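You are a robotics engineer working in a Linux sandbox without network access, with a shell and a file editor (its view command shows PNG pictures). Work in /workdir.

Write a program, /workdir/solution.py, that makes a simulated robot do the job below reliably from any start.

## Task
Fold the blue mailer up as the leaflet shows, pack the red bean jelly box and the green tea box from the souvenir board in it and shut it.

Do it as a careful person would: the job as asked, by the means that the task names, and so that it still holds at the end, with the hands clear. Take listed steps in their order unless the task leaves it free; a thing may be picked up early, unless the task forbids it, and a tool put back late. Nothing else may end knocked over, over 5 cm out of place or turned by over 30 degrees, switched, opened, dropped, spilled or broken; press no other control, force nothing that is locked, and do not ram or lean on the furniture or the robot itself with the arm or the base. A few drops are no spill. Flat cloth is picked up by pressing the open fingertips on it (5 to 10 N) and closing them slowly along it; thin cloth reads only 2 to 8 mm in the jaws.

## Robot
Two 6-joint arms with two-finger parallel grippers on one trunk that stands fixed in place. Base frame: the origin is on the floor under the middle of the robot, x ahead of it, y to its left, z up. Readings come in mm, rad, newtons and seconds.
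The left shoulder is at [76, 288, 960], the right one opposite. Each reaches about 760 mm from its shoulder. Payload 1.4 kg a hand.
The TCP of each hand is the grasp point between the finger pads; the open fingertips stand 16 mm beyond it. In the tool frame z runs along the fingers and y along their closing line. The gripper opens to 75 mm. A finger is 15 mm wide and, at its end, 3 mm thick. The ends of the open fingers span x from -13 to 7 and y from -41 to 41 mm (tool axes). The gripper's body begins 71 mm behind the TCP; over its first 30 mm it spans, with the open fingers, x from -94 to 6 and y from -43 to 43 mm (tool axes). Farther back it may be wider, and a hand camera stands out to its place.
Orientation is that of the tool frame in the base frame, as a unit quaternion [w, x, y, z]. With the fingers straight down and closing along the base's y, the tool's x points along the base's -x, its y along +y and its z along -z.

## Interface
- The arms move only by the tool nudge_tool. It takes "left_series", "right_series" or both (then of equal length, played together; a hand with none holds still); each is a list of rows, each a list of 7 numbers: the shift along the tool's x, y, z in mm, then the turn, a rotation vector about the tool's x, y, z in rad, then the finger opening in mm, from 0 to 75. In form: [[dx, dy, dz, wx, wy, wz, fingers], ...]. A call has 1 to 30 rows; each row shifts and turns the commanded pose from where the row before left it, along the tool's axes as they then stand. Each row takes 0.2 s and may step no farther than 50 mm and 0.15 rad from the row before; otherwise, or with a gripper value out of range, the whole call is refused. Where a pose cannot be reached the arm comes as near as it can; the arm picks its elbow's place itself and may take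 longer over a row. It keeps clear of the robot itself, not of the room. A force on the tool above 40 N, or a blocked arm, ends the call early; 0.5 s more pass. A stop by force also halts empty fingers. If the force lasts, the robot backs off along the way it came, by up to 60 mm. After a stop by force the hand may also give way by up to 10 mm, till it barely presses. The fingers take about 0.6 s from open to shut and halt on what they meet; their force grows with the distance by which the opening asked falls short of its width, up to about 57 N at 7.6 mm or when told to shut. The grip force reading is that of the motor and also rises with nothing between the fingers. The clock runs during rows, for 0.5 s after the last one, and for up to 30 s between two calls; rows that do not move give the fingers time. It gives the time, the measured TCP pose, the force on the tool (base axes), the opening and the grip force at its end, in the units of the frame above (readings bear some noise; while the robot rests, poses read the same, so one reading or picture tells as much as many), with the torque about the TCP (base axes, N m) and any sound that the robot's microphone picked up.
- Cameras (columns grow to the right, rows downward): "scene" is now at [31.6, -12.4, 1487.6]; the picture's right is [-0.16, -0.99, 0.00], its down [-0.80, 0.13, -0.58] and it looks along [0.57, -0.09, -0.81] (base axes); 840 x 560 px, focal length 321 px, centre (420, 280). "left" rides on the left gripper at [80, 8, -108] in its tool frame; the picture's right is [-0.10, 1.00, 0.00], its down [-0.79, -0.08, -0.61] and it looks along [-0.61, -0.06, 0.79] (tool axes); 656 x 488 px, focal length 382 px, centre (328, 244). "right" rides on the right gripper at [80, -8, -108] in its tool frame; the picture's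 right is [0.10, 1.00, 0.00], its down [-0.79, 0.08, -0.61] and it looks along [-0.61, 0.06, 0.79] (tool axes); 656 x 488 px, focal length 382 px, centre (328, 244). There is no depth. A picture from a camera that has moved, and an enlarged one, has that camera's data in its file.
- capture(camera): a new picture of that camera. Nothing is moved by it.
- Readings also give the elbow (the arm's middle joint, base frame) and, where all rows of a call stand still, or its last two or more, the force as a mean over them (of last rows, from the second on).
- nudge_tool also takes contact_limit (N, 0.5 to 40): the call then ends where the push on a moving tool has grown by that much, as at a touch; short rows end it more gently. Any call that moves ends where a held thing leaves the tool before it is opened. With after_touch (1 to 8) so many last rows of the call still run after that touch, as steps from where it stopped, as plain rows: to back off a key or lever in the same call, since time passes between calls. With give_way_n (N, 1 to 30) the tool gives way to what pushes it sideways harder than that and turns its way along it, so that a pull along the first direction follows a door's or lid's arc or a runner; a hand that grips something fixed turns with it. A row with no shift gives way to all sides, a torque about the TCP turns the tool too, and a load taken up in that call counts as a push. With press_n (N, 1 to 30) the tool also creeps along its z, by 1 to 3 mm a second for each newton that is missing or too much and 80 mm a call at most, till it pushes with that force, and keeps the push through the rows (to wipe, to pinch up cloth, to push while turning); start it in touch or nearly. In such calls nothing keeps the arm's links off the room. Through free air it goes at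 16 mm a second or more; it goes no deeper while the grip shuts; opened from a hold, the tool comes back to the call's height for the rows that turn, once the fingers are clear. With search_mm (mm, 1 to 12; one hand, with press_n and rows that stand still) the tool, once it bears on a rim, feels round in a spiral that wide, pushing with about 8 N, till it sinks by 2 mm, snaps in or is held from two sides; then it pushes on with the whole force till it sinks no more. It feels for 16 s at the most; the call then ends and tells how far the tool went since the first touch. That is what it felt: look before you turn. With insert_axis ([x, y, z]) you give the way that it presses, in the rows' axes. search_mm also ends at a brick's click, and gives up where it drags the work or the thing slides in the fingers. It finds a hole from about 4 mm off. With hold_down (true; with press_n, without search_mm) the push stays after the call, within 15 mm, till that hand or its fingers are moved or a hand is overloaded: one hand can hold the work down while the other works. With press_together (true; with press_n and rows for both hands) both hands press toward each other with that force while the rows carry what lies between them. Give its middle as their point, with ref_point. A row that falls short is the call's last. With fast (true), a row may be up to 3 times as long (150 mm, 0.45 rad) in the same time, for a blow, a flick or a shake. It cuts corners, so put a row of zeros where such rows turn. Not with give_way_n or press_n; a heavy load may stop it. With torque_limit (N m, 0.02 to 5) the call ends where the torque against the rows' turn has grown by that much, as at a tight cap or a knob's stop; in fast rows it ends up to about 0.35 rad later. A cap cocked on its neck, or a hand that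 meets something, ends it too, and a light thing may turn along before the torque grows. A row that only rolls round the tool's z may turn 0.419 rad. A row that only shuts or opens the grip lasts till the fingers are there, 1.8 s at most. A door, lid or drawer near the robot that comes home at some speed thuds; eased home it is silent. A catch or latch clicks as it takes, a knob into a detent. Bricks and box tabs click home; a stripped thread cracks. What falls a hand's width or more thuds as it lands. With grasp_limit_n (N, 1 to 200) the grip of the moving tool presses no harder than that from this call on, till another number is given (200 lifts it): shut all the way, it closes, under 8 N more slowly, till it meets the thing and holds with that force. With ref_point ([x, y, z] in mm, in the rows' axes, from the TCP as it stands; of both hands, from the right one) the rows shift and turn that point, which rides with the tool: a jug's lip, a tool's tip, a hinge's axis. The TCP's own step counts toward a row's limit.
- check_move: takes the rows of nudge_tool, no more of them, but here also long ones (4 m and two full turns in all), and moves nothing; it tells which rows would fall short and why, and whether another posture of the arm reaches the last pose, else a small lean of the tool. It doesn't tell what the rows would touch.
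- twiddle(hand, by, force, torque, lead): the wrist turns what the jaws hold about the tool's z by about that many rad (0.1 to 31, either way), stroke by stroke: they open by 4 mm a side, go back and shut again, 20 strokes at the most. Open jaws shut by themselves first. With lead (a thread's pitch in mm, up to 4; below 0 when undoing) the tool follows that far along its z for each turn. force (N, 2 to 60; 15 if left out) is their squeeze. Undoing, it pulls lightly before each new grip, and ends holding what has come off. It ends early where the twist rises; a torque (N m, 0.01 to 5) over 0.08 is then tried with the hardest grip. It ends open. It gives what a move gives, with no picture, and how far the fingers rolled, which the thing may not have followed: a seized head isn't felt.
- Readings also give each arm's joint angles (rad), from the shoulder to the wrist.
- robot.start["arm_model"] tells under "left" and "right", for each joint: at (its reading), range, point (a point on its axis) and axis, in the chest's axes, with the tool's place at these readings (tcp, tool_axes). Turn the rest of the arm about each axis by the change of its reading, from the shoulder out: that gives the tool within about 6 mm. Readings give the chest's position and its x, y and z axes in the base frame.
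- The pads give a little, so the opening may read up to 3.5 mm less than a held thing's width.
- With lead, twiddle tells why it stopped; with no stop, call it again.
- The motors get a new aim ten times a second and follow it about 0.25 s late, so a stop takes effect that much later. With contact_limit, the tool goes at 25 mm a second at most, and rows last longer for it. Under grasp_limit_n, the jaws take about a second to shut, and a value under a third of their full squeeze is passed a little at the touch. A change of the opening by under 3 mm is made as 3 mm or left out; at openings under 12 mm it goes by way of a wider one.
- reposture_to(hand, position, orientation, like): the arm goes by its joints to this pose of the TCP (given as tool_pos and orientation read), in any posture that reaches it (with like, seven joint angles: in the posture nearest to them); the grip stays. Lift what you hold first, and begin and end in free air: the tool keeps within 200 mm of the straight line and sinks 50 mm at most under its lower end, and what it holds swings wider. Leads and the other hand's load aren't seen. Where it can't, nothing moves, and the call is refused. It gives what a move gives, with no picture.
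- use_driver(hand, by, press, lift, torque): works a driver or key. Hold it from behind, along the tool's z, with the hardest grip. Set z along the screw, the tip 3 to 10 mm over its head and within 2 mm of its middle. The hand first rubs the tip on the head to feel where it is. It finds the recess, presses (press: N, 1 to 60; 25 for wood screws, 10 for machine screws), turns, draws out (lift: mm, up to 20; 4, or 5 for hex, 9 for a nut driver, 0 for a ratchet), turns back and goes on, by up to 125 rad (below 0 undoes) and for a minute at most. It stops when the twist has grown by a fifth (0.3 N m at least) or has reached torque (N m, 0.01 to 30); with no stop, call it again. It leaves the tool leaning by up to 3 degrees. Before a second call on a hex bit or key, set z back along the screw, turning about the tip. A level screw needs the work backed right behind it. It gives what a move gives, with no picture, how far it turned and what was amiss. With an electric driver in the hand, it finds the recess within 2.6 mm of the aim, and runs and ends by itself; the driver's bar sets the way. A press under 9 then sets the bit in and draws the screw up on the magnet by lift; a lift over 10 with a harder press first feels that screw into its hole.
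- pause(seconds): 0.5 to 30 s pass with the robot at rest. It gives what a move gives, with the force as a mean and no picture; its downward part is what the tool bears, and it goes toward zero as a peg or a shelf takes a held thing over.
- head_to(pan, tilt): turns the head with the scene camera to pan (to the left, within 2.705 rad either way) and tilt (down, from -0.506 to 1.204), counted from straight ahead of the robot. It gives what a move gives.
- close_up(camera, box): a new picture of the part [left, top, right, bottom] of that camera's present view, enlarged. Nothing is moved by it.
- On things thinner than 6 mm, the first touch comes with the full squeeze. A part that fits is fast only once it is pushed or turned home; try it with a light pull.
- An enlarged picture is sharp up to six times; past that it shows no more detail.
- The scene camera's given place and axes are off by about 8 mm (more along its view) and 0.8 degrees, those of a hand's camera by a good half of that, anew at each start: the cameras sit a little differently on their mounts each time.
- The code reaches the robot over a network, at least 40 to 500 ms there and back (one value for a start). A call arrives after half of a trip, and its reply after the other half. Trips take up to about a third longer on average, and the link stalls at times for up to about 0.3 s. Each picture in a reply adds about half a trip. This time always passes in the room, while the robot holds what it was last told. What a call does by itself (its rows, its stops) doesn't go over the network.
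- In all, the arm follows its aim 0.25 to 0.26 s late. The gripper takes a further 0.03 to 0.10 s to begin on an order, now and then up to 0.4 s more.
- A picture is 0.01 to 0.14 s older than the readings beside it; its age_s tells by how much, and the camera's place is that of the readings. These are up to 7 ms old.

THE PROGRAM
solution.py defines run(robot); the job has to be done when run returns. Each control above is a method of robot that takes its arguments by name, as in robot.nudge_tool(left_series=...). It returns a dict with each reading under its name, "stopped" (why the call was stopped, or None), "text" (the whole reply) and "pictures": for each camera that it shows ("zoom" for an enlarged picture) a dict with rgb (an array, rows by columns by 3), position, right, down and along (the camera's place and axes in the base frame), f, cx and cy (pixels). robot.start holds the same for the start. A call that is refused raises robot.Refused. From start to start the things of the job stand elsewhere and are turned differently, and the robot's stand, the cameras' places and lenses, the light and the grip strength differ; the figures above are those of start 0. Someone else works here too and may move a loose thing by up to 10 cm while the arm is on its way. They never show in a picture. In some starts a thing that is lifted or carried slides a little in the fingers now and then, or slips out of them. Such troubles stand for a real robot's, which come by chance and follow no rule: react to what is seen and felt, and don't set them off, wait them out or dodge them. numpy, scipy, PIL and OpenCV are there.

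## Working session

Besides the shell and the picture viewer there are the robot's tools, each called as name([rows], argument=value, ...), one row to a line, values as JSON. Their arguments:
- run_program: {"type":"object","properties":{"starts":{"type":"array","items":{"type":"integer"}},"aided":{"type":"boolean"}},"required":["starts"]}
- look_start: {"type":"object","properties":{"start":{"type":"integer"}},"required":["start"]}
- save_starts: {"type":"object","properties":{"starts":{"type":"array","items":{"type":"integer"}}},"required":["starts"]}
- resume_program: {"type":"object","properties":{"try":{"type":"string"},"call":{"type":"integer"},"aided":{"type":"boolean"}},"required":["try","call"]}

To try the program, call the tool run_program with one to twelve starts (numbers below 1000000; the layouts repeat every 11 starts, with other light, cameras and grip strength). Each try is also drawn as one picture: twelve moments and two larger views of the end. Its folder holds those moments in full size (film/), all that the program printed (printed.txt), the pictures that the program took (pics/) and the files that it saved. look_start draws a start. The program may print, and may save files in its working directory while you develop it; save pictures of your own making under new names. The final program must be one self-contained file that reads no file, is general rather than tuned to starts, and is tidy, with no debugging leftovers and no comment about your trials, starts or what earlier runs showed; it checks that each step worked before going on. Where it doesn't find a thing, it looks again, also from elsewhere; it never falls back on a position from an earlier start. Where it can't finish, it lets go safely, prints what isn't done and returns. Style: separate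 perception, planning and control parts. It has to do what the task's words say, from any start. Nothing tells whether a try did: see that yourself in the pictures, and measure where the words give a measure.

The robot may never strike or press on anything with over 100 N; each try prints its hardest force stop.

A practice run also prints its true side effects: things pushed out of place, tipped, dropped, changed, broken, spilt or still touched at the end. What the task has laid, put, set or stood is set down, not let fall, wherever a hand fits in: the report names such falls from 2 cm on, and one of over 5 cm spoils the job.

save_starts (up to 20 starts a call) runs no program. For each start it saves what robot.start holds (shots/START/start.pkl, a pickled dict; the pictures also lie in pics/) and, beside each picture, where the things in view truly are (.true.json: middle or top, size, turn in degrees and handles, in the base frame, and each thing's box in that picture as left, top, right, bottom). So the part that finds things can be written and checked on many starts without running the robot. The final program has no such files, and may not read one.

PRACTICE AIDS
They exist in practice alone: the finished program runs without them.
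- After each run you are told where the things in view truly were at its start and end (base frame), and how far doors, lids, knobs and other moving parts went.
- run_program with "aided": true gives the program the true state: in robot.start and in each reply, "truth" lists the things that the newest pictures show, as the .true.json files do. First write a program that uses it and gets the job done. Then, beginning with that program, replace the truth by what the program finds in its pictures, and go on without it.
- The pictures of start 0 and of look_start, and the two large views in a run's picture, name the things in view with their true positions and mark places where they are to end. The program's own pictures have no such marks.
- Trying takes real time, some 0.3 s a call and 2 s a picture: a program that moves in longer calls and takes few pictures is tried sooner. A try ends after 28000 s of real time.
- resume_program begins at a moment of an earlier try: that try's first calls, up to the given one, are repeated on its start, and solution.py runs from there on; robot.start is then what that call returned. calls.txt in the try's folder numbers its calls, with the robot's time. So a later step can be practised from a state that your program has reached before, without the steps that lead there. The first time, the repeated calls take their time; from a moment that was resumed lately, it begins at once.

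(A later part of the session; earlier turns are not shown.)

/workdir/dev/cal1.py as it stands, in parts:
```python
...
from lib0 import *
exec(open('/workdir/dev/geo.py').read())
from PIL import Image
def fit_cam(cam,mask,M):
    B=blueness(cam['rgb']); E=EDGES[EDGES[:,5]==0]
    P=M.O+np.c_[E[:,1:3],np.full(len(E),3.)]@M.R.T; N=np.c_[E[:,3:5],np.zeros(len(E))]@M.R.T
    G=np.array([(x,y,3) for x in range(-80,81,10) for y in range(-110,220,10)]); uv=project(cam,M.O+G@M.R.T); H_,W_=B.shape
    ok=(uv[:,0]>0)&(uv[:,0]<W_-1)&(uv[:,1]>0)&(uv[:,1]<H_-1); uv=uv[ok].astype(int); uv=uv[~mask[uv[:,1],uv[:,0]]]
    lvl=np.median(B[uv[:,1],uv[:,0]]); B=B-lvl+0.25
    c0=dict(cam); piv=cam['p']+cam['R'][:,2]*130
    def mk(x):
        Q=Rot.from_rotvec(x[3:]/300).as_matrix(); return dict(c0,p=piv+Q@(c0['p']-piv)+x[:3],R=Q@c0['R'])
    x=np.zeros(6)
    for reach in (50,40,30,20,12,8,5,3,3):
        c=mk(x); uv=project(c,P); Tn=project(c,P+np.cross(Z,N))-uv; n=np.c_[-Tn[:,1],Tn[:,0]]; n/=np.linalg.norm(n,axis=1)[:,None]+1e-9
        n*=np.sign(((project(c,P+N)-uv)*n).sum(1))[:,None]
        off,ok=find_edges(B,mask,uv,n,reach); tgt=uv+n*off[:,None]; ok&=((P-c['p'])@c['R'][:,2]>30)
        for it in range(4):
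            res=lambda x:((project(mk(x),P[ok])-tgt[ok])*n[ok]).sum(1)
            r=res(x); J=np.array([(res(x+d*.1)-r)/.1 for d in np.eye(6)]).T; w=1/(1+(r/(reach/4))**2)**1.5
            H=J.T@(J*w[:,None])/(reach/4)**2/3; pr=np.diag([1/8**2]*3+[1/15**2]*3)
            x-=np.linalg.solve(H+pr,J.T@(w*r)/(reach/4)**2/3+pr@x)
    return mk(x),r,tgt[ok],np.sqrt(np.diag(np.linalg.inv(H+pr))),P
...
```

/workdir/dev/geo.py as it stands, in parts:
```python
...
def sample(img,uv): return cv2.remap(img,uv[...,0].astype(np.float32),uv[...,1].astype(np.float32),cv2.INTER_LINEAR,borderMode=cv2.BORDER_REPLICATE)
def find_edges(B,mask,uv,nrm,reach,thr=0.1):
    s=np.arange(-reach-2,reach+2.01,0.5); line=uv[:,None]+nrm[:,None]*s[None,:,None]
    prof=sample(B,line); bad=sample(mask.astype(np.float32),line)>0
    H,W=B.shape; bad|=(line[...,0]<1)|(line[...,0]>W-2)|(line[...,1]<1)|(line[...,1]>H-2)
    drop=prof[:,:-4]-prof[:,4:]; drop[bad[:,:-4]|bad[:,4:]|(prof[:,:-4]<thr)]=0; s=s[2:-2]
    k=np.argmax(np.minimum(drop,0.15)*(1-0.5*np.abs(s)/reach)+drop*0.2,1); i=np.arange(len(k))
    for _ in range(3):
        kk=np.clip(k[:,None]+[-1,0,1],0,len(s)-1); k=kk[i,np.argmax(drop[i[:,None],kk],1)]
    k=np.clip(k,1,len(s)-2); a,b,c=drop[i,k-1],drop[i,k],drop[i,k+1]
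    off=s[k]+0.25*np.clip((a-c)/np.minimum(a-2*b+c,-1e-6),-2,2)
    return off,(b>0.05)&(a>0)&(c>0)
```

View /workdir/tmp/a.png

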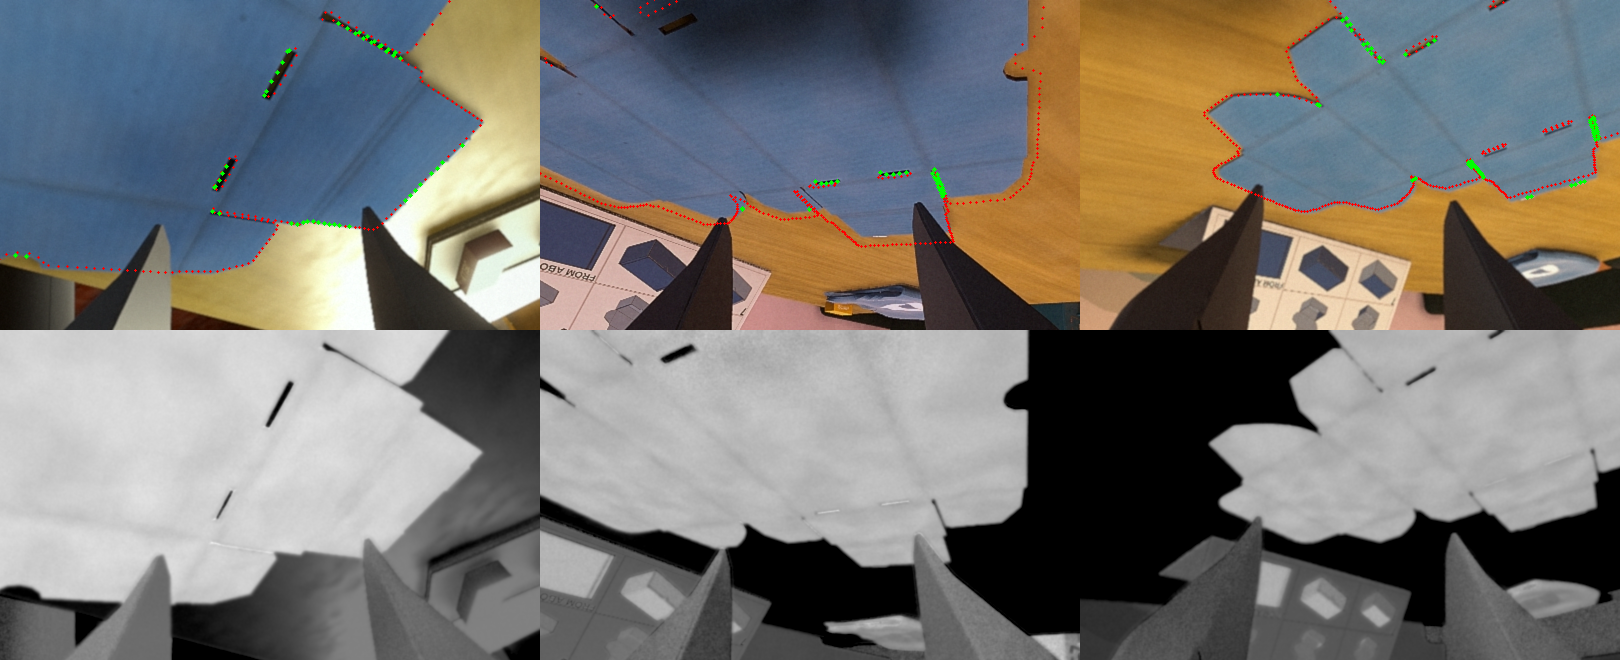

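```bash
cd /workdir; python3 - <<'EOF'
s=open('dev/geo.py').read()
a=s.index('def find_edges')
s=s[:a]+'''def find_edges(rgb,mask,uv,nrm,reach,level):
    """offset along each normal at which blue card ends"""
    s=np.arange(-reach-4,reach+2.01,0.5); line=uv[:,None]+nrm[:,None]*s[None,:,None]
    prof=sample(rgb,line); bad=sample(mask.astype(np.float32),line)>0
    H,W=mask.shape; bad|=(line[...,0]<1)|(line[...,0]>W-2)|(line[...,1]<1)|(line[...,1]>H-2)
    lin=prof[...,2]-prof[...,0]; tot=prof[...,2]+prof[...,0]+20
    step=lin[:,6:-6]-lin[:,10:-2]; drop=step/tot[:,:-12]
    good=(lin[:,:-12]/tot[:,:-12]>level-0.12)&~(bad[:,:-12]|bad[:,12:]|bad[:,8:-4])&(drop>0.04)
    good[:,1:-1]&=(step[:,1:-1]>=step[:,:-2])&(step[:,1:-1]>=step[:,2:]); good[:,[0,-1]]=False
    s=s[8:-4]; score=good*np.minimum(drop,0.12)*(1-0.6*np.abs(s)/reach)
    k=np.clip(np.argmax(score,1),1,len(s)-2); i=np.arange(len(k)); a,b,c=step[i,k-1],step[i,k],step[i,k+1]
    return s[k]+0.25*np.clip((a-c)/np.minimum(a-2*b+c,-1e-6),-2,2),good[i,k]
'''
open('dev/geo.py','w').write(s)
s=open('dev/cal1.py').read()
s=s.replace("; B=B-lvl+0.25","; B=cv2.GaussianBlur(cam['rgb'].astype(np.float32),(0,0),0.8)").replace("find_edges(B,mask,uv,n,reach)","find_edges(B,mask,uv,n,reach,lvl)")
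open('dev/cal1.py','w').write(s)
EOF
python3 dev/cal1.py runs/009_start3 | cut -c1-120;  python3 dev/cal1.py runs/009_start4 runs/009_start0 | grep -v '^[lr] '; python3 dev/cal2.py runs/009_start0 runs/009_start3 runs/009_start4
```

```text
l dp [1.6 1.5 8.4] dR [-3.3  1.4  2.7] dq [-0.2 -3.5  4.9 -5.   1.3  1.5] 161 177 0.7
l dp [-5.5  0.3 12.8] dR [-3.4  0.5  0.6] dq [-0.7 -5.1  7.4 -5.6  1.1  0.8] 129 138 1.3
l dp [-12.8 -18.1   6. ] dR [ 3.7 -1.7 -0.2] dq [-3.5 -2.2  2.9 -3.4  1.7 -1.8] 244 257 0.4
l dp [-14.4 -15.5  15.9] dR [ 4.4 -1.2  2.2] dq [-4.3 -4.   2.8 -3.3  3.2 -1.5] 288 312 0.5
l dp [-12.5   1.2   9.2] dR [-2.5 -2.4  0.6] dq [-1.2 -4.8  7.5 -5.9  0.9  0.6] 127 141 0.8
l dp [-16.1 -12.    8.4] dR [ 2.6 -3.4  2.1] dq [-3.  -4.7  6.6 -6.2  1.7 -0.7] 159 174 0.5
l dp [-5.7  5.2 16.3] dR [-3.3  1.5  2.2] dq [ 0.1 -4.8  3.8 -2.4  0.9  1.9] 325 359 0.5
l dp [-14.3  -6.1   5.3] dR [ 0.8 -3.6  4. ] dq [-1.7 -7.4 10.8 -8.5  0.8  0.1] 202 223 0.6
l dp [-9.7 -1.  10. ] dR [-3.  -0.8 -0.2] dq [-1.  -7.6 13.2 -8.4  0.9  0.3] 132 149 0.9
l dp [-12.  -11.2  10.3] dR [ 2.6 -3.   3. ] dq [-2.1 -5.9  8.1 -6.8  1.4 -0.2] 199 210 1.1
l dp [-5.   1.8 13.9] dR [-3.3  0.1  0.8] dq [-0.5 -4.2  5.3 -4.4  0.7  1.1] 128 132 1.5
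l dp [-5.5 -1.9  2.4] dR [-2.5 -1.7  3.6] dq [ -0.7  -8.2  15.2 -10.4   0.7   1.8] 193 215 0.5
l dp [-11.8  -8.7  10.2] dR [ 2.8 -3.2  2.7] dq [-2.4 -5.1  6.  -5.8  1.6 -0.5] 235 258 0.4
l dp [-14.5  -8.3   4.2] dR [ 0.7 -4.1  1.2] dq [-2.4 -5.4  7.5 -6.   0.5 -0.8] 283 313 0.4
l dp [-6.8  1.4 14.2] dR [-3.5  0.3  0.9] dq [-1.4 -4.1  3.5 -2.7  1.7  0.4] 195 218 1.2
l dp [-11.5 -10.8  13.4] dR [ 3.6 -2.1  3.5] dq [-2.6 -5.1  5.8 -6.1  2.  -0.5] 177 188 0.7
r dp [ 2.3 10.8 12.7] dR [ 3.8  1.1 -3.5] dq [ 1.5 -2.9  3.3 -4.  -2.1 -1.7] 188 206 0.8
r dp [-14.9   4.7  14.8] dR [-2.9 -3.2 -3.2] dq [ 3.6 -5.8  4.1 -1.8 -4.2 -0.8] 200 226 0.6
r dp [-13.3   8.5  12.2] dR [-2.2 -3.6 -1.9] dq [ 3.6 -3.5  2.9 -1.7 -3.7  0.3] 225 254 0.6
r dp [-8.6  2.3 16. ] dR [ 0.5 -4.3 -3.3] dq [ 2.7 -5.2  3.  -1.4 -3.3 -1.3] 298 314 0.5
r dp [-14.5  12.   11.3] dR [-3.4 -2.2 -1.6] dq [ 4.1 -2.6  1.9 -0.8 -3.6  1.2] 202 223 0.8
r dp [ 0.   5.7 19.7] dR [ 2.9  1.6 -4.6] dq [ 1.4 -3.6  1.9 -1.9 -2.2 -2.2] 209 226 0.7
r dp [-7.3  9.  16.2] dR [ 3.5 -1.3 -1.3] dq [ 2.3 -3.   2.8 -2.2 -2.5 -0.8] 140 150 0.6
r dp [-8.9 10.3 15.6] dR [ 4.7  0.1 -1. ] dq [ 1.7 -6.   9.7 -8.  -1.3 -1.4] 106 127 2.5
r dp [-4.8  7.9 18. ] dR [ 3.4 -1.8 -2.5] dq [ 2.7 -3.   0.9 -0.7 -2.9 -1. ] 261 282 0.7
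r dp [-11.5   4.9  10.5] dR [ 0.1 -4.2 -3. ] dq [ 2.7 -3.7  5.1 -4.5 -3.7 -1.4] 167 181 0.8
r dp [-3.9  6.1 12.9] dR [ 2.7 -3.2 -3.1] dq [ 2.2 -3.5  3.  -3.  -2.7 -1.4] 209 230 0.4
r dp [-12.9   2.3  11.9] dR [-2.1 -3.5 -4.2] dq [ 2.  -5.4  6.4 -4.7 -3.4 -1.9] 182 199 0.7
r dp [-13.5   5.5   7.9] dR [-1.7 -4.1 -2.5] dq [ 2.7 -3.7  6.2 -5.6 -4.2 -1.2] 130 147 0.9
r dp [-11.1   0.5  11.2] dR [-2.3 -3.4 -4.7] dq [ 1.6 -5.8  5.1 -3.5 -2.9 -1.7] 250 270 0.5
r dp [-14.    7.5  11.1] dR [-2.  -3.7 -2.2] dq [ 3.3 -3.3  3.5 -2.7 -4.  -0.3] 255 283 0.5
r dp [-14.5  12.5  10. ] dR [-3.9 -1.4 -2.7] dq [ 3.3 -3.   3.5 -3.1 -3.3 -0.1] 248 287 0.4
scene [-6.9  3.5  3.1] [-0.4  0.3 -0.3] 0.17 [2.2 3.  3.  1.1 1.3 0.6]
zoom [-6.5  3.6  2.6] [-0.4  0.3 -0.3] 0.19 [0.9 1.2 1.1 0.4 0.5 0.2]
scene [ 6.  -0.   6.5] [ 0.4 -0.4  0.4] 0.17 [2.3 3.4 2.7 1.2 1.2 0.7]
zoom [8.3 1.  8.3] [ 0.4 -0.2  0.4] 0.22 [0.9 1.4 1.  0.5 0.5 0.3]
scene [-8.4  2.8  1. ] [ 0.2 -0.4 -0. ] 0.21 [2.1 3.8 2.7 1.4 1.1 0.8]
zoom [-9.1  4.9  0.8] [ 0.1 -0.4 -0.1] 0.23 [0.8 1.4 1.  0.5 0.4 0.3]
start0 left 16 tool rms [0.88 1.45 2.21 2.04 3.92 1.51] 
start0 left 16 off+tool rms [1.39 1.02 1.39 0.67 1.04 0.82] 
start0 left 16 +flex rms [1.21 0.88 0.91 0.63 1.13 0.83] [ 0.24 -2.06  0.52 -2.13 -0.27 -2.39  5.75  0.93  3.52 -0.21  0.19 -0.09 -0.    0.11  0.27  0.1  -0.07  0.  ]
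start0 left 16 +back rms [1.19 0.72 0.95 0.63 1.13 0.78] [-0.03 -0.04 -0.08  0.02  0.05 -0.04]
start0 right 16 tool rms [1.54 1.03 1.47 4.32 2.58 2.55] 
start0 right 16 off+tool rms [0.77 0.88 1.18 0.51 0.69 0.72] 
start0 right 16 +flex rms [0.73 0.76 1.04 0.42 0.56 0.69] [ 0.67 -0.77 -0.3  -0.   -1.9   0.01  2.85  1.96 -0.01 -0.39  0.34 -0.04 -0.    0.05  0.08  0.6   0.12  0.  ]
start0 right 16 +back rms [0.72 0.65 0.98 0.45 0.45 0.47] [-0.09 -0.05  0.01 -0.07 -0.04 -0.09]
start3 left 16 tool rms [ 4.59  8.31  4.83  7.23 12.55  3.57] 
start3 left 16 off+tool rms [2.65 3.31 2.48 0.73 1.73 1.14] 
start3 left 16 +flex rms [1.89 2.93 1.1  1.54 1.69 1.19] [-1.56 -4.15  2.77 -5.    1.38  0.37 10.35 -3.92 -6.58  0.55 -0.07  0.09  0.    0.16  0.23 -0.27  0.7   0.  ]
start3 left 16 +back rms [1.83 2.82 1.18 1.65 1.59 1.1 ] [ 0.02 -0.01 -0.14 -0.04 -0.05 -0.19]
start3 right 16 tool rms [ 4.33  9.51  3.23  5.21 13.07  2.72] 
start3 right 16 off+tool rms [2.19 2.94 2.97 1.81 1.78 1.11] 
start3 right 16 +flex rms [1.8  2.68 1.51 2.29 1.91 1.09] [  2.    -3.08   2.35  -4.44  -2.45  -1.6    2.82  -2.54 -13.83   0.32  -0.47   0.01   0.     0.18   0.07  -0.26  -0.05   0.  ]
start3 right 16 +back rms [1.99 2.61 1.3  2.08 1.78 1.14] [-0.05 -0.07 -0.16 -0.02  0.07 -0.21]
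start4 left 16 tool rms [2.17 1.18 1.97 3.21 3.12 1.41] 
start4 left 16 off+tool rms [1.34 1.59 1.52 0.62 1.43 1.24] 
start4 left 16 +flex rms [1.18 1.48 1.24 0.86 1.28 1.23] [-0.07 -1.92  1.66 -1.9  -0.39 -0.15  0.34 -3.67  0.79  0.02  0.2   0.07  0.    0.08  0.06  0.03  0.74  0.  ]
start4 left 16 +back rms [1.17 1.36 1.04 0.88 1.22 0.86] [-0.15 -0.1  -0.01  0.02 -0.09 -0.08]
start4 right 16 tool rms [2.31 3.81 3.61 4.94 9.67 2.2 ] 
start4 right 16 off+tool rms [2.19 2.54 2.53 0.76 1.49 0.97] 
start4 right 16 +flex rms [1.4  2.14 1.15 1.21 1.44 0.92] [ 0.52 -3.75  2.53 -4.13 -0.09  0.48  0.78 -0.07  1.1  -0.38 -0.37  0.01  0.    0.16  0.2   0.37  1.03  0.  ]
start4 right 16 +back rms [1.42 1.36 1.09 1.18 1.35 0.59] [-0.25  0.11 -0.16 -0.19 -0.11  0.05]
```

```bash
cd /workdir; ls dev runs shots; cat dev/lib0.py
```

```text
dev:
cal1.py
cal2.py
e1.py
e2.py
e3.py
e4.py
geo.py
last.sh
lib0.py
mont.py
util.py

runs:
002_start0
003_start3
004_start3
005_start0
006_start0
007_start0
008_start0
009_start0
009_start3
009_start4

shots:
0
1
10
2
3
4
5
6
7
8
9
import math, pickle, json
import numpy as np, cv2
from scipy.spatial.transform import Rotation as Rot
np.set_printoptions(precision=1, suppress=True, linewidth=200)
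Z=np.array([0,0,1.]); X=np.array([1.,0,0]); Y=np.array([0,1.,0])
def unit(v):
    v=np.asarray(v,float); return v/np.linalg.norm(v)
def rot(axis,deg): return Rot.from_rotvec(unit(axis)*math.radians(deg)).as_matrix()
def quat_R(q): return Rot.from_quat([q[1],q[2],q[3],q[0]]).as_matrix()
def R_quat(R):
    q=Rot.from_matrix(R).as_quat(); return [q[3],q[0],q[1],q[2]]
def frame(z,x=None,y=None):
    z=unit(z)
    if x is not None:
        x=unit(np.asarray(x,float)-z*np.dot(x,z)); y=np.cross(z,x)
    else:
        y=unit(np.asarray(y,float)-z*np.dot(y,z)); x=np.cross(y,z)
    return np.column_stack([x,y,z])
DOWN=frame(-Z,x=-X)
IDX=[0,1,3,4,5,6]
def rodr(a,t):
    K=np.array([[0,-a[2],a[1]],[a[2],0,-a[0]],[-a[1],a[0],0]])
    return np.eye(3)+math.sin(t)*K+(1-math.cos(t))*K@K
class Kin:
    """q = azimuth, shoulder, elbow, wrist pitch, wrist yaw, roll (same signs for both arms)"""
    L0,L1,L2,L3,BEND=20.,264.,252.3,73.9,-0.2401
    OFF=np.array([44.1,0,166.3])
    LO=np.array([-2.5,-1.53,0.27,-1.53,-1.53,-2.05]); HI=np.array([2.5,2.05,3.05,1.53,1.53,2.05])
    def __init__(s,h):
        s.sg=1 if h=='left' else -1; s.base=np.array([60.,300*s.sg,960])
    def from_reading(s,j): return np.array([-s.sg*j[0],j[1],j[3],j[4],s.sg*(j[5]-math.pi/2),-s.sg*j[6]])
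    def fk(s,q,jac=False):
        er=np.array([math.cos(q[0]),math.sin(q[0]),0]); et=np.cross(Z,er); d=lambda f: math.cos(f)*Z+math.sin(f)*er
        S=s.base+s.L0*er; E=S+s.L1*d(q[1]); J4=E+s.L2*d(q[1]+q[2]+s.BEND); f=q[1]+q[2]+q[3]; W=J4+s.L3*d(f); n=d(f-math.pi/2)
        z=d(f)*math.cos(q[4])+et*math.sin(q[4]); x=-n*math.cos(q[5])-np.cross(z,n)*math.sin(q[5])
        R=np.column_stack([x,np.cross(z,x),z]); p=W+R@s.OFF
        if not jac: return p,R
        P=np.array([s.base,S,E,J4,W,W]); A=np.array([Z,et,et,et,n,z])
        return p,R,np.vstack([np.cross(A,p-P).T,A.T]),P
    def ik(s,p,R):
        W=p-R@s.OFF-s.base; az=math.atan2(W[1],W[0]); er=np.array([math.cos(az),math.sin(az),0]); et=np.array([-er[1],er[0],0]); z=R[:,2]
        yaw=math.asin(max(-1,min(1,z@et))); f=math.atan2(z@er,z[2]); f+=2*math.pi*(f<-0.5)
        r=W@er-s.L0-s.L3*math.sin(f); h=W[2]-s.L3*math.cos(f); D=math.hypot(r,h)
        c=(D*D-s.L1**2-s.L2**2)/(2*s.L1*s.L2); over=max(0,D-s.L1-s.L2)/100; e=math.acos(max(-1,min(1,c)))
        q2=math.atan2(r,h)-math.atan2(s.L2*math.sin(e),s.L1+s.L2*math.cos(e)); q3=e-s.BEND
        n=math.sin(f)*Z-math.cos(f)*er; roll=math.atan2(-np.cross(z,n)@R[:,0],-n@R[:,0])
        q=np.array([az,q2,q3,f-q2-q3,yaw,roll])
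        return q,float(min((q-s.LO).min(),(s.HI-q).min())-over)
KIN={h:Kin(h) for h in ('left','right')}
class Bot:
    def __init__(s,robot):
        s.r=robot; s.last=robot.start; s.log=[]
        s.cmd={h:s.pose(h) for h in ('left','right')}; s.grip={h:s.last[h+'_grip_width'] for h in s.cmd}
        s.grip={h:min(75,max(0,g)) for h,g in s.grip.items()}
        s.truth={}; s.upd(robot.start)
    def pose(s,h): return np.array(s.last[h+'_tool_pos']),quat_R(s.last[h+'_orientation'])
    def upd(s,r):
        if 'left_tool_pos' in r: s.last=r
        for t in r.get('truth',[]): s.truth[t['name'].replace('blue mailer ','')]=t
        s.fresh=[t['name'].replace('blue mailer ','') for t in r.get('truth',[])]
        return r
    def rows(s,h,way):
        p,R=s.cmd[h]; out=[]
        for (p1,R1,g) in way:
            out.append(list(R.T@(p1-p))+list(Rot.from_matrix(R.T@R1).as_rotvec())+[float(g)]); p,R=p1,R1
        return out
    def dense(s,h,way,step,turn,n=None):
        p,R=s.cmd[h]; g=s.grip[h]; out=[]
        for k,w in enumerate(way):
            if isinstance(w[0],str):
                q0,_=KIN[h].ik(p,R); q1,m=KIN[h].ik(np.array(w[1]),w[2]); g=w[3]
                if m<0: raise RuntimeError(f'unreachable {h} {w[1]} {q1}')
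                for n in range(1,200):
                    T=[KIN[h].fk(q0+(q1-q0)*i/n) for i in range(n+1)]
                    if all(np.linalg.norm(a[0]-b_[0])<45 and np.linalg.norm(Rot.from_matrix(a[1].T@b_[1]).as_rotvec())<0.145 for a,b_ in zip(T,T[1:])): break
                out+=[(a,b_,g) for a,b_ in T[1:]]; p,R=T[-1]; continue
            p1=np.array(w[0],float) if w[0] is not None else p; R1=w[1] if len(w)>1 and w[1] is not None else R; g1=w[2] if len(w)>2 else g
            rv=Rot.from_matrix(R.T@R1).as_rotvec()
            m=max(1,math.ceil(np.linalg.norm(p1-p)/step),math.ceil(np.linalg.norm(rv)/turn))
            for i in range(1,m+1): out.append((p+(p1-p)*i/m,R@Rot.from_rotvec(rv*i/m).as_matrix(),g1))
            p,R,g=p1,R1,g1
        for p,R,g in out:
            q,m=KIN[h].ik(p,R)
            if m<0: raise RuntimeError(f'unreachable {h} {p} {np.round(q,2).tolist()}')
        return out
    def go(s,left=None,right=None,step=40,turn=0.14,wait=0,**kw):
        W={h:s.dense(h,w,step,turn) for h,w in (('left',left),('right',right)) if w}
        n=max(len(w) for w in W.values())+wait
        for h in W: W[h]+= [W[h][-1]]*(n-len(W[h]))
        for a in range(0,n,30):
            r=s.upd(s.r.nudge_tool(**{h+'_series':s.rows(h,W[h][a:a+30]) for h in W},**kw))
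            for h in W:
                w=W[h][a:a+30][-1]; s.cmd[h]=(w[0],w[1]); s.grip[h]=w[2]
            s.log.append(({h:s.cmd[h] for h in s.cmd},{k:v for k,v in r.items() if k not in('pictures','text')})); pickle.dump((s.r.start.get('arm_model'),s.log),open('log.pkl','wb'))
            short=[(k,r[k]) for k in r if 'out of reach' in k]
            if r['stopped'] or short:
                print('STOP',r['stopped'],short)
                for h in W: s.cmd[h]=s.pose(h)
                break
        return r
    def check(s,h,way):
        p,R=s.cmd[h]; W=[(w[0],w[1],s.grip[h]) for w in way]
        return s.r.check_move(**{h+'_series':s.rows(h,W)})['text']
    def show(s,tag,*hs):
        for h in hs:
            p,R=s.pose(h); c,Rc=s.cmd[h]
            print(f"{tag} t={s.last['time_s']} {h[0]} p={p} err={p-c} rerr={np.degrees(Rot.from_matrix(R@Rc.T).as_rotvec())} F={np.array(s.last[h+'_force'])} g={s.last[h+'_grip_width']}/{s.last[h+'_grasp_force']}")
    def angles(s,tag=''):
        print(tag,'  '.join(f"{''.join(w[0] for w in n.split()).upper() if ' ' in n else n}={s.truth[n]['now']:.0f}" for n in sorted(s.fresh) if 'now' in s.truth[n]), '| M',s.truth['blue mailer']['centre'],s.truth['blue mailer']['yaw'],s.truth['blue mailer'].get('tilt'))
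    def cap(s,cam): return s.upd(s.r.capture(camera=cam))['pictures'][cam]
    def zoom_at(s,cam,c,P,half):
        D=np.asarray(P)-np.array(c['position']); z=D@np.array(c['along']); u=c['cx']+c['f']*(D@np.array(c['right']))/z; v=c['cy']+c['f']*(D@np.array(c['down']))/z
        h=c['f']*half/z; H,Wd=c['rgb'].shape[:2]
        box=[max(0,u-h*Wd/H),max(0,v-h),min(Wd,u+h*Wd/H),min(H,v+h)]
        return s.upd(s.r.close_up(camera=cam,box=[int(b) for b in box]))['pictures']['zoom']
class MF:
    def __init__(s,t):
        a=math.radians(t['yaw']); s.ex=np.array([math.cos(a),math.sin(a),0]); s.ey=np.array([-math.sin(a),math.cos(a),0])
        s.O=np.array([t['centre'][0],t['centre'][1],t['centre'][2]-1.5]); s.R=np.column_stack([s.ex,s.ey,Z])
    def __call__(s,x,y,z=0): return s.O+s.R@[x,y,z]
    def d(s,x,y,z=0): return s.R@[x,y,z]
    def loc(s,P): return s.R.T@(P-s.O)
def tcp(tip,R,off=(0,0,16)): return np.asarray(tip)-R@np.array(off,float)
def snap(b,P,half=150):
    if not hasattr(b,'sc'): b.sc=b.cap('scene')
    return b.zoom_at('scene',b.sc,P,half)
```

```bash
cd /workdir; cat dev/geo.py; cat dev/cal1.py; cat dev/cal2.py; cat dev/e4.py
```

```text
THICK=3.0
def _mirror(pts): return [(-x,y) for x,y in pts][::-1]
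def _build():
    """name: (parent, hinge point, direction in which the panel extends, outline)"""
    P={}
    corner=[(56+22*math.cos(a),269+22*math.sin(a)) for a in np.linspace(0,math.pi/2,5)]
    notch=[(-11*math.cos(a),-122+11*math.sin(a)) for a in np.linspace(0,math.pi,7)]
    P['floor']=(None,(0,0),(0,1),[(-93.4,-56.5),(93.4,-56.5),(93.4,56.5),(-93.4,56.5)])
    P['front']=('floor',(0,-56.5),(0,-1),[(-90.5,-122)]+notch+[(90.5,-122),(90.5,-56.5),(-90.5,-56.5)])
    P['back']=('floor',(0,56.5),(0,1),[(-90.5,56.5),(90.5,56.5),(90.5,122),(-90.5,122)])
    P['lid']=('back',(0,121.5),(0,1),[(-83,122),(83,122),(83,232.3),(-83,232.3)])
    P['tuck']=('lid',(0,231),(0,1),[(-78,232.3),(78,232.3)]+corner+_mirror(corner))
    ear=[(90.5,60),(139,60),(142.7,64),(142.7,104),(118,118),(90.5,120)]
    for side,s in (('R',1),('L',-1)):
        m=(lambda p:p) if s>0 else _mirror
        P['fear'+side]=('front',(s*89.7,0),(s,0),m([(x,-y) for x,y in ear][::-1]))
        P['bear'+side]=('back',(s*89.7,0),(s,0),m(ear))
        P['outer'+side]=('floor',(s*93.4,0),(s,0),m([(93.4,-58),(159,-58),(159,58),(93.4,58)]))
        P['top'+side]=('outer'+side,(s*158.2,0),(s,0),m([(159,-54.2),(164.9,-54),(164.9,54),(159,54.2)]))
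        P['inner'+side]=('top'+side,(s*164.9,0),(s,0),m([(164.9,-54),(228.5,-51.2),(228.5,51.2),(164.9,54)]))
        P['wing'+side]=('lid',(s*82,0),(s,0),m([(83,125),(93,127),(103,131.5),(113,139.5),(124,151.5),(138.4,171),(138.4,206),(83,225.5)]))
    return P
PANELS=_build()
SLOTS=[[(s*86.4+dx,y+dy) for dx,dy in ((-2.3,-12),(-2.3,12),(2.3,12),(2.3,-12))] for s in (1,-1) for y in (30,-30)]
def fold(angles):
    """placement (R,t) of each panel in the mailer's frame; flat panels lie in z=0 (mid thickness)"""
    T={}
    for n,(par,pt,d,_) in PANELS.items():
        if par is None: T[n]=(np.eye(3),np.zeros(3)); continue
        Rh=rodr((d[1],-d[0],0),math.radians(angles.get(n,0))); p=np.array([pt[0],pt[1],0.]); R,t=T[par]
        T[n]=(R@Rh,t+R@(p-Rh@p))
    return T
def inside(poly,pts):
    poly=np.asarray(poly,float); a=poly[:,None]; b=np.roll(poly,-1,0)[:,None]; x,y=pts[None,:,0],pts[None,:,1]
    c=((a[...,1]>y)!=(b[...,1]>y))&(x<(b[...,0]-a[...,0])*(y-a[...,1])/(b[...,1]-a[...,1]+1e-12)+a[...,0])
    return c.sum(0)%2==1
def _edge_samples(step=5.):
    out=[]
    for k,(n,(par,pt,d,poly)) in enumerate(PANELS.items()):
        for ring in [poly]+(SLOTS if n=='floor' else []):
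            for a,b in zip(ring,ring[1:]+ring[:1]):
                a=np.array(a,float);b=np.array(b,float);L=np.linalg.norm(b-a); t=(b-a)/L; m=max(1,int(round(L/step)))
                for u in (np.arange(m)+.5)/m:
                    p=a+(b-a)*u; o=np.array([t[1],-t[0]])
                    joined=ring is poly and any(inside(v[3],(p+o*0.8)[None])[0] for v in PANELS.values())
                    out.append((k,p[0],p[1],o[0],o[1],joined))
    return np.array(out)
EDGES=_edge_samples()
def blueness(rgb):
    f=cv2.GaussianBlur(rgb.astype(np.float32),(0,0),0.7)
    return (f[...,2]-f[...,0])/(f[...,2]+f[...,0]+20)
def project(cam,P):
    D=(P-cam['p'])@cam['R']; z=np.maximum(D[...,2],1)
    return np.stack([cam['cx']+cam['f']*D[...,0]/z,cam['cy']+cam['f']*D[...,1]/z],-1)
def as_cam(c):
    R=Rot.from_matrix(np.column_stack([c['right'],c['down'],c['along']])).as_matrix()
    return dict(p=np.array(c['position'],float),R=R,f=c['f'],cx=c['cx']-.5,cy=c['cy']-.5,rgb=c['rgb'])
def finger_hulls(g):
    out=[]
    for s in (1,-1):
        sec=[(16,-6,6,2.5),(-14,-33,6.5,7.5),(-42,-58,7,20),(-58,-94,7,29),(-80,-94,7,29)]
        for a,b in zip(sec,sec[1:]):
            out.append(np.array([(x,s*(g/2+y),z) for z,x0,x1,t in (a,b) for x in (x0,x1) for y in (0,t)]))
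    out.append(np.array([(x,y,z) for x in (-94,7) for y in (-47,47) for z in (-71,-100)],float))
    return out
def hand_mask(cam,p,R,g,grow):
    m=np.zeros(cam['rgb'].shape[:2],np.uint8)
    for H in finger_hulls(g):
        cv2.fillConvexPoly(m,cv2.convexHull(np.round(project(cam,p+H@R.T)).astype(np.int32)),1)
    return cv2.dilate(m,np.ones((2*grow+1,2*grow+1),np.uint8))>0
def sample(img,uv): return cv2.remap(img,uv[...,0].astype(np.float32),uv[...,1].astype(np.float32),cv2.INTER_LINEAR,borderMode=cv2.BORDER_REPLICATE)
def find_edges(rgb,mask,uv,nrm,reach,level):
    """offset along each normal at which blue card ends"""
    s=np.arange(-reach-4,reach+2.01,0.5); line=uv[:,None]+nrm[:,None]*s[None,:,None]
    prof=sample(rgb,line); bad=sample(mask.astype(np.float32),line)>0
    H,W=mask.shape; bad|=(line[...,0]<1)|(line[...,0]>W-2)|(line[...,1]<1)|(line[...,1]>H-2)
    lin=prof[...,2]-prof[...,0]; tot=prof[...,2]+prof[...,0]+20
    step=lin[:,6:-6]-lin[:,10:-2]; drop=step/tot[:,:-12]
    good=(lin[:,:-12]/tot[:,:-12]>level-0.12)&~(bad[:,:-12]|bad[:,12:]|bad[:,8:-4])&(drop>0.04)
    good[:,1:-1]&=(step[:,1:-1]>=step[:,:-2])&(step[:,1:-1]>=step[:,2:]); good[:,[0,-1]]=False
    s=s[8:-4]; score=good*np.minimum(drop,0.12)*(1-0.6*np.abs(s)/reach)
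    k=np.clip(np.argmax(score,1),1,len(s)-2); i=np.arange(len(k)); a,b,c=step[i,k-1],step[i,k],step[i,k+1]
    return s[k]+0.25*np.clip((a-c)/np.minimum(a-2*b+c,-1e-6),-2,2),good[i,k]
import sys; sys.path.insert(0,'/workdir/dev')
from lib0 import *
exec(open('/workdir/dev/geo.py').read())
from PIL import Image
def fit_cam(cam,mask,M):
    B=blueness(cam['rgb']); E=EDGES[EDGES[:,5]==0]
    P=M.O+np.c_[E[:,1:3],np.full(len(E),3.)]@M.R.T; N=np.c_[E[:,3:5],np.zeros(len(E))]@M.R.T
    G=np.array([(x,y,3) for x in range(-80,81,10) for y in range(-110,220,10)]); uv=project(cam,M.O+G@M.R.T); H_,W_=B.shape
    ok=(uv[:,0]>0)&(uv[:,0]<W_-1)&(uv[:,1]>0)&(uv[:,1]<H_-1); uv=uv[ok].astype(int); uv=uv[~mask[uv[:,1],uv[:,0]]]
    lvl=np.median(B[uv[:,1],uv[:,0]]); B=cv2.GaussianBlur(cam['rgb'].astype(np.float32),(0,0),0.8)
    c0=dict(cam); piv=cam['p']+cam['R'][:,2]*130
    def mk(x):
        Q=Rot.from_rotvec(x[3:]/300).as_matrix(); return dict(c0,p=piv+Q@(c0['p']-piv)+x[:3],R=Q@c0['R'])
    x=np.zeros(6)
    for reach in (50,40,30,20,12,8,5,3,3):
        c=mk(x); uv=project(c,P); Tn=project(c,P+np.cross(Z,N))-uv; n=np.c_[-Tn[:,1],Tn[:,0]]; n/=np.linalg.norm(n,axis=1)[:,None]+1e-9
        n*=np.sign(((project(c,P+N)-uv)*n).sum(1))[:,None]
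        off,ok=find_edges(B,mask,uv,n,reach,lvl); tgt=uv+n*off[:,None]; ok&=((P-c['p'])@c['R'][:,2]>30)
        for it in range(4):
            res=lambda x:((project(mk(x),P[ok])-tgt[ok])*n[ok]).sum(1)
            r=res(x); J=np.array([(res(x+d*.1)-r)/.1 for d in np.eye(6)]).T; w=1/(1+(r/(reach/4))**2)**1.5
            H=J.T@(J*w[:,None])/(reach/4)**2/3; pr=np.diag([1/8**2]*3+[1/15**2]*3)
            x-=np.linalg.solve(H+pr,J.T@(w*r)/(reach/4)**2/3+pr@x)
    return mk(x),r,tgt[ok],np.sqrt(np.diag(np.linalg.inv(H+pr))),P
if __name__=='__main__':
  for run in sys.argv[1:]:
    T,data=pickle.load(open(run+'/cal.pkl','rb')); M=MF(T); ims=[]; out=[]
    for h,cmd,r,c in data:
        cam=as_cam(c)
        if r is None:
            c2,res,pts,sd,P=fit_cam(cam,np.zeros(cam['rgb'].shape[:2],bool),M); print(h,c2['p']-cam['p'],np.degrees(Rot.from_matrix(c2['R']@cam['R'].T).as_rotvec()),np.median(abs(res)).round(2),sd); continue
        p=np.array(r[h+'_tool_pos']);R=quat_R(r[h+'_orientation']); mask=hand_mask(cam,p,R,75,8)
        c2,res,pts,sd,P=fit_cam(cam,mask,M)
        Q=c2['R']@cam['R'].T; R2=Q@R; p2=c2['p']+Q@(p-cam['p'])
        q=KIN[h].ik(p,R)[0]; dq=KIN[h].ik(p2,R2)[0]-q
        out.append((h,q,p,R,p2,R2,sd,(abs(res)<1).sum(),cmd,r))
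        print(h[0],'dp',p2-p,'dR',np.degrees(Rot.from_matrix(R.T@R2).as_rotvec()),'dq',np.degrees(dq),(abs(res)<1).sum(),len(res),sd.max().round(1))
        im=cam['rgb'].copy(); im[mask]=im[mask]//2+np.uint8([0,60,0])
        for u in project(c2,P): cv2.circle(im,tuple(np.clip(u,-9999,9999).round().astype(int)),1,(255,0,0),-1)
        ims.append(cv2.resize(im,(400,298),interpolation=cv2.INTER_AREA))
    pickle.dump(out,open(run+'/fit.pkl','wb'))
    Image.fromarray(np.vstack([np.hstack(ims[i:i+4]) for i in range(0,12,4)])).save('/workdir/tmp/a.png')
import sys; sys.path.insert(0,'/workdir/dev')
from lib0 import *
from scipy.optimize import least_squares
np.set_printoptions(precision=2,suppress=True)
def grav(K,q):
    p,R,J,P=K.fk(q,True); A=J[3:].T
    coms=[(1,(P[1]+P[2])/2,1.2),(2,(P[2]+P[3])/2,1.0),(3,(P[3]+P[4])/2,.45),(4,P[4],.4),(5,P[4]+R[:,2]*70,.7)]
    return np.array([sum(np.cross(c-P[i],-Z*9.81e-3*m)@A[i] for k,c,m in coms if k>=i) for i in range(6)])
for run in sys.argv[1:]:
    D=pickle.load(open(run+'/fit.pkl','rb'))
    for h in KIN:
        d=[x for x in D if x[0]==h and x[6].max()<3]; K=KIN[h]; G=[grav(K,x[1]) for x in d]
        S=[np.tanh((K.ik(*x[8])[0]-x[1])/0.003) for x in d]
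        for name,pr in (('tool',[0]*6+[5]*3+[3]*3+[0]*12),('off+tool',[3]*6+[3]*3+[.5]*3+[0]*12),('+flex',[3]*6+[3]*3+[.5]*3+[.5]*6+[0]*6),('+back',[3]*6+[3]*3+[.5]*3+[.5]*6+[.5]*6)):
            pr=np.array(pr,float)
            def res(u,raw=False):
                x=u*pr; out=[]
                for e,g,s in zip(d,G,S):
                    p,R=K.fk(e[1]+np.radians(x[:6]+x[12:18]*g+x[18:24]*s)); p=p+R@x[6:9]; R=R@Rot.from_rotvec(np.radians(x[9:12])).as_matrix()
                    out.append(np.r_[p-e[4],np.degrees(Rot.from_matrix(R@e[5].T).as_rotvec())*4])
                return np.array(out) if raw else np.r_[np.ravel(out),u]
            f=least_squares(res,np.zeros(24)); x=f.x*pr
            print(run[-6:],h,len(d),name,'rms',np.sqrt((res(f.x,1)**2).mean(0)), x[pr>0] if name=='+flex' else x[18:] if name=='+back' else '')
def run(robot):
    b=Bot(robot); M=MF(b.truth['blue mailer']); rng=np.random.default_rng(1); data=[]
    b.upd(robot.head_to(pan=0.0,tilt=1.05))
    park={h:KIN[h].fk(np.array([0.5*KIN[h].sg,0.1,1.7,1.3,0,0])) for h in KIN}
    for h,o in (('left','right'),('right','left')):
        b.go(**{o:[('j',*park[o],75)]})
        n=0
        while n<16:
            tip=M(rng.uniform(-200,200),rng.uniform(-100,100),rng.uniform(70,170))
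            z=unit([rng.uniform(-.7,.7),rng.uniform(-.7,.7),-1]); a=rng.uniform(0,6.28)
            R=frame(z,x=[math.cos(a),math.sin(a),0]); q,m=KIN[h].ik(tip,R)
            if m<0.1 or q[2]>2.5: continue
            C=tip+R@[80,0,-108]; d=R@[-.35,0,.93]
            if d[2]>-0.5: continue
            L=M.loc(C+d*(M.O[2]-C[2])/d[2])
            if abs(L[0])>110 or abs(L[1]-30)>90: continue
            n+=1
            b.go(**{h:[('j',tip,R,75)]},wait=1)
            c=b.cap(h); data.append((h,b.cmd[h],{k:v for k,v in b.last.items() if k not in('pictures','truth')},c))
    b.go(right=[('j',*park['right'],75)]); c=b.cap('scene')
    data.append(('scene',None,None,c)); data.append(('zoom',None,None,b.zoom_at('scene',c,M(0,60),260)))
    pickle.dump((b.truth['blue mailer'],data),open('cal.pkl','wb'))
```

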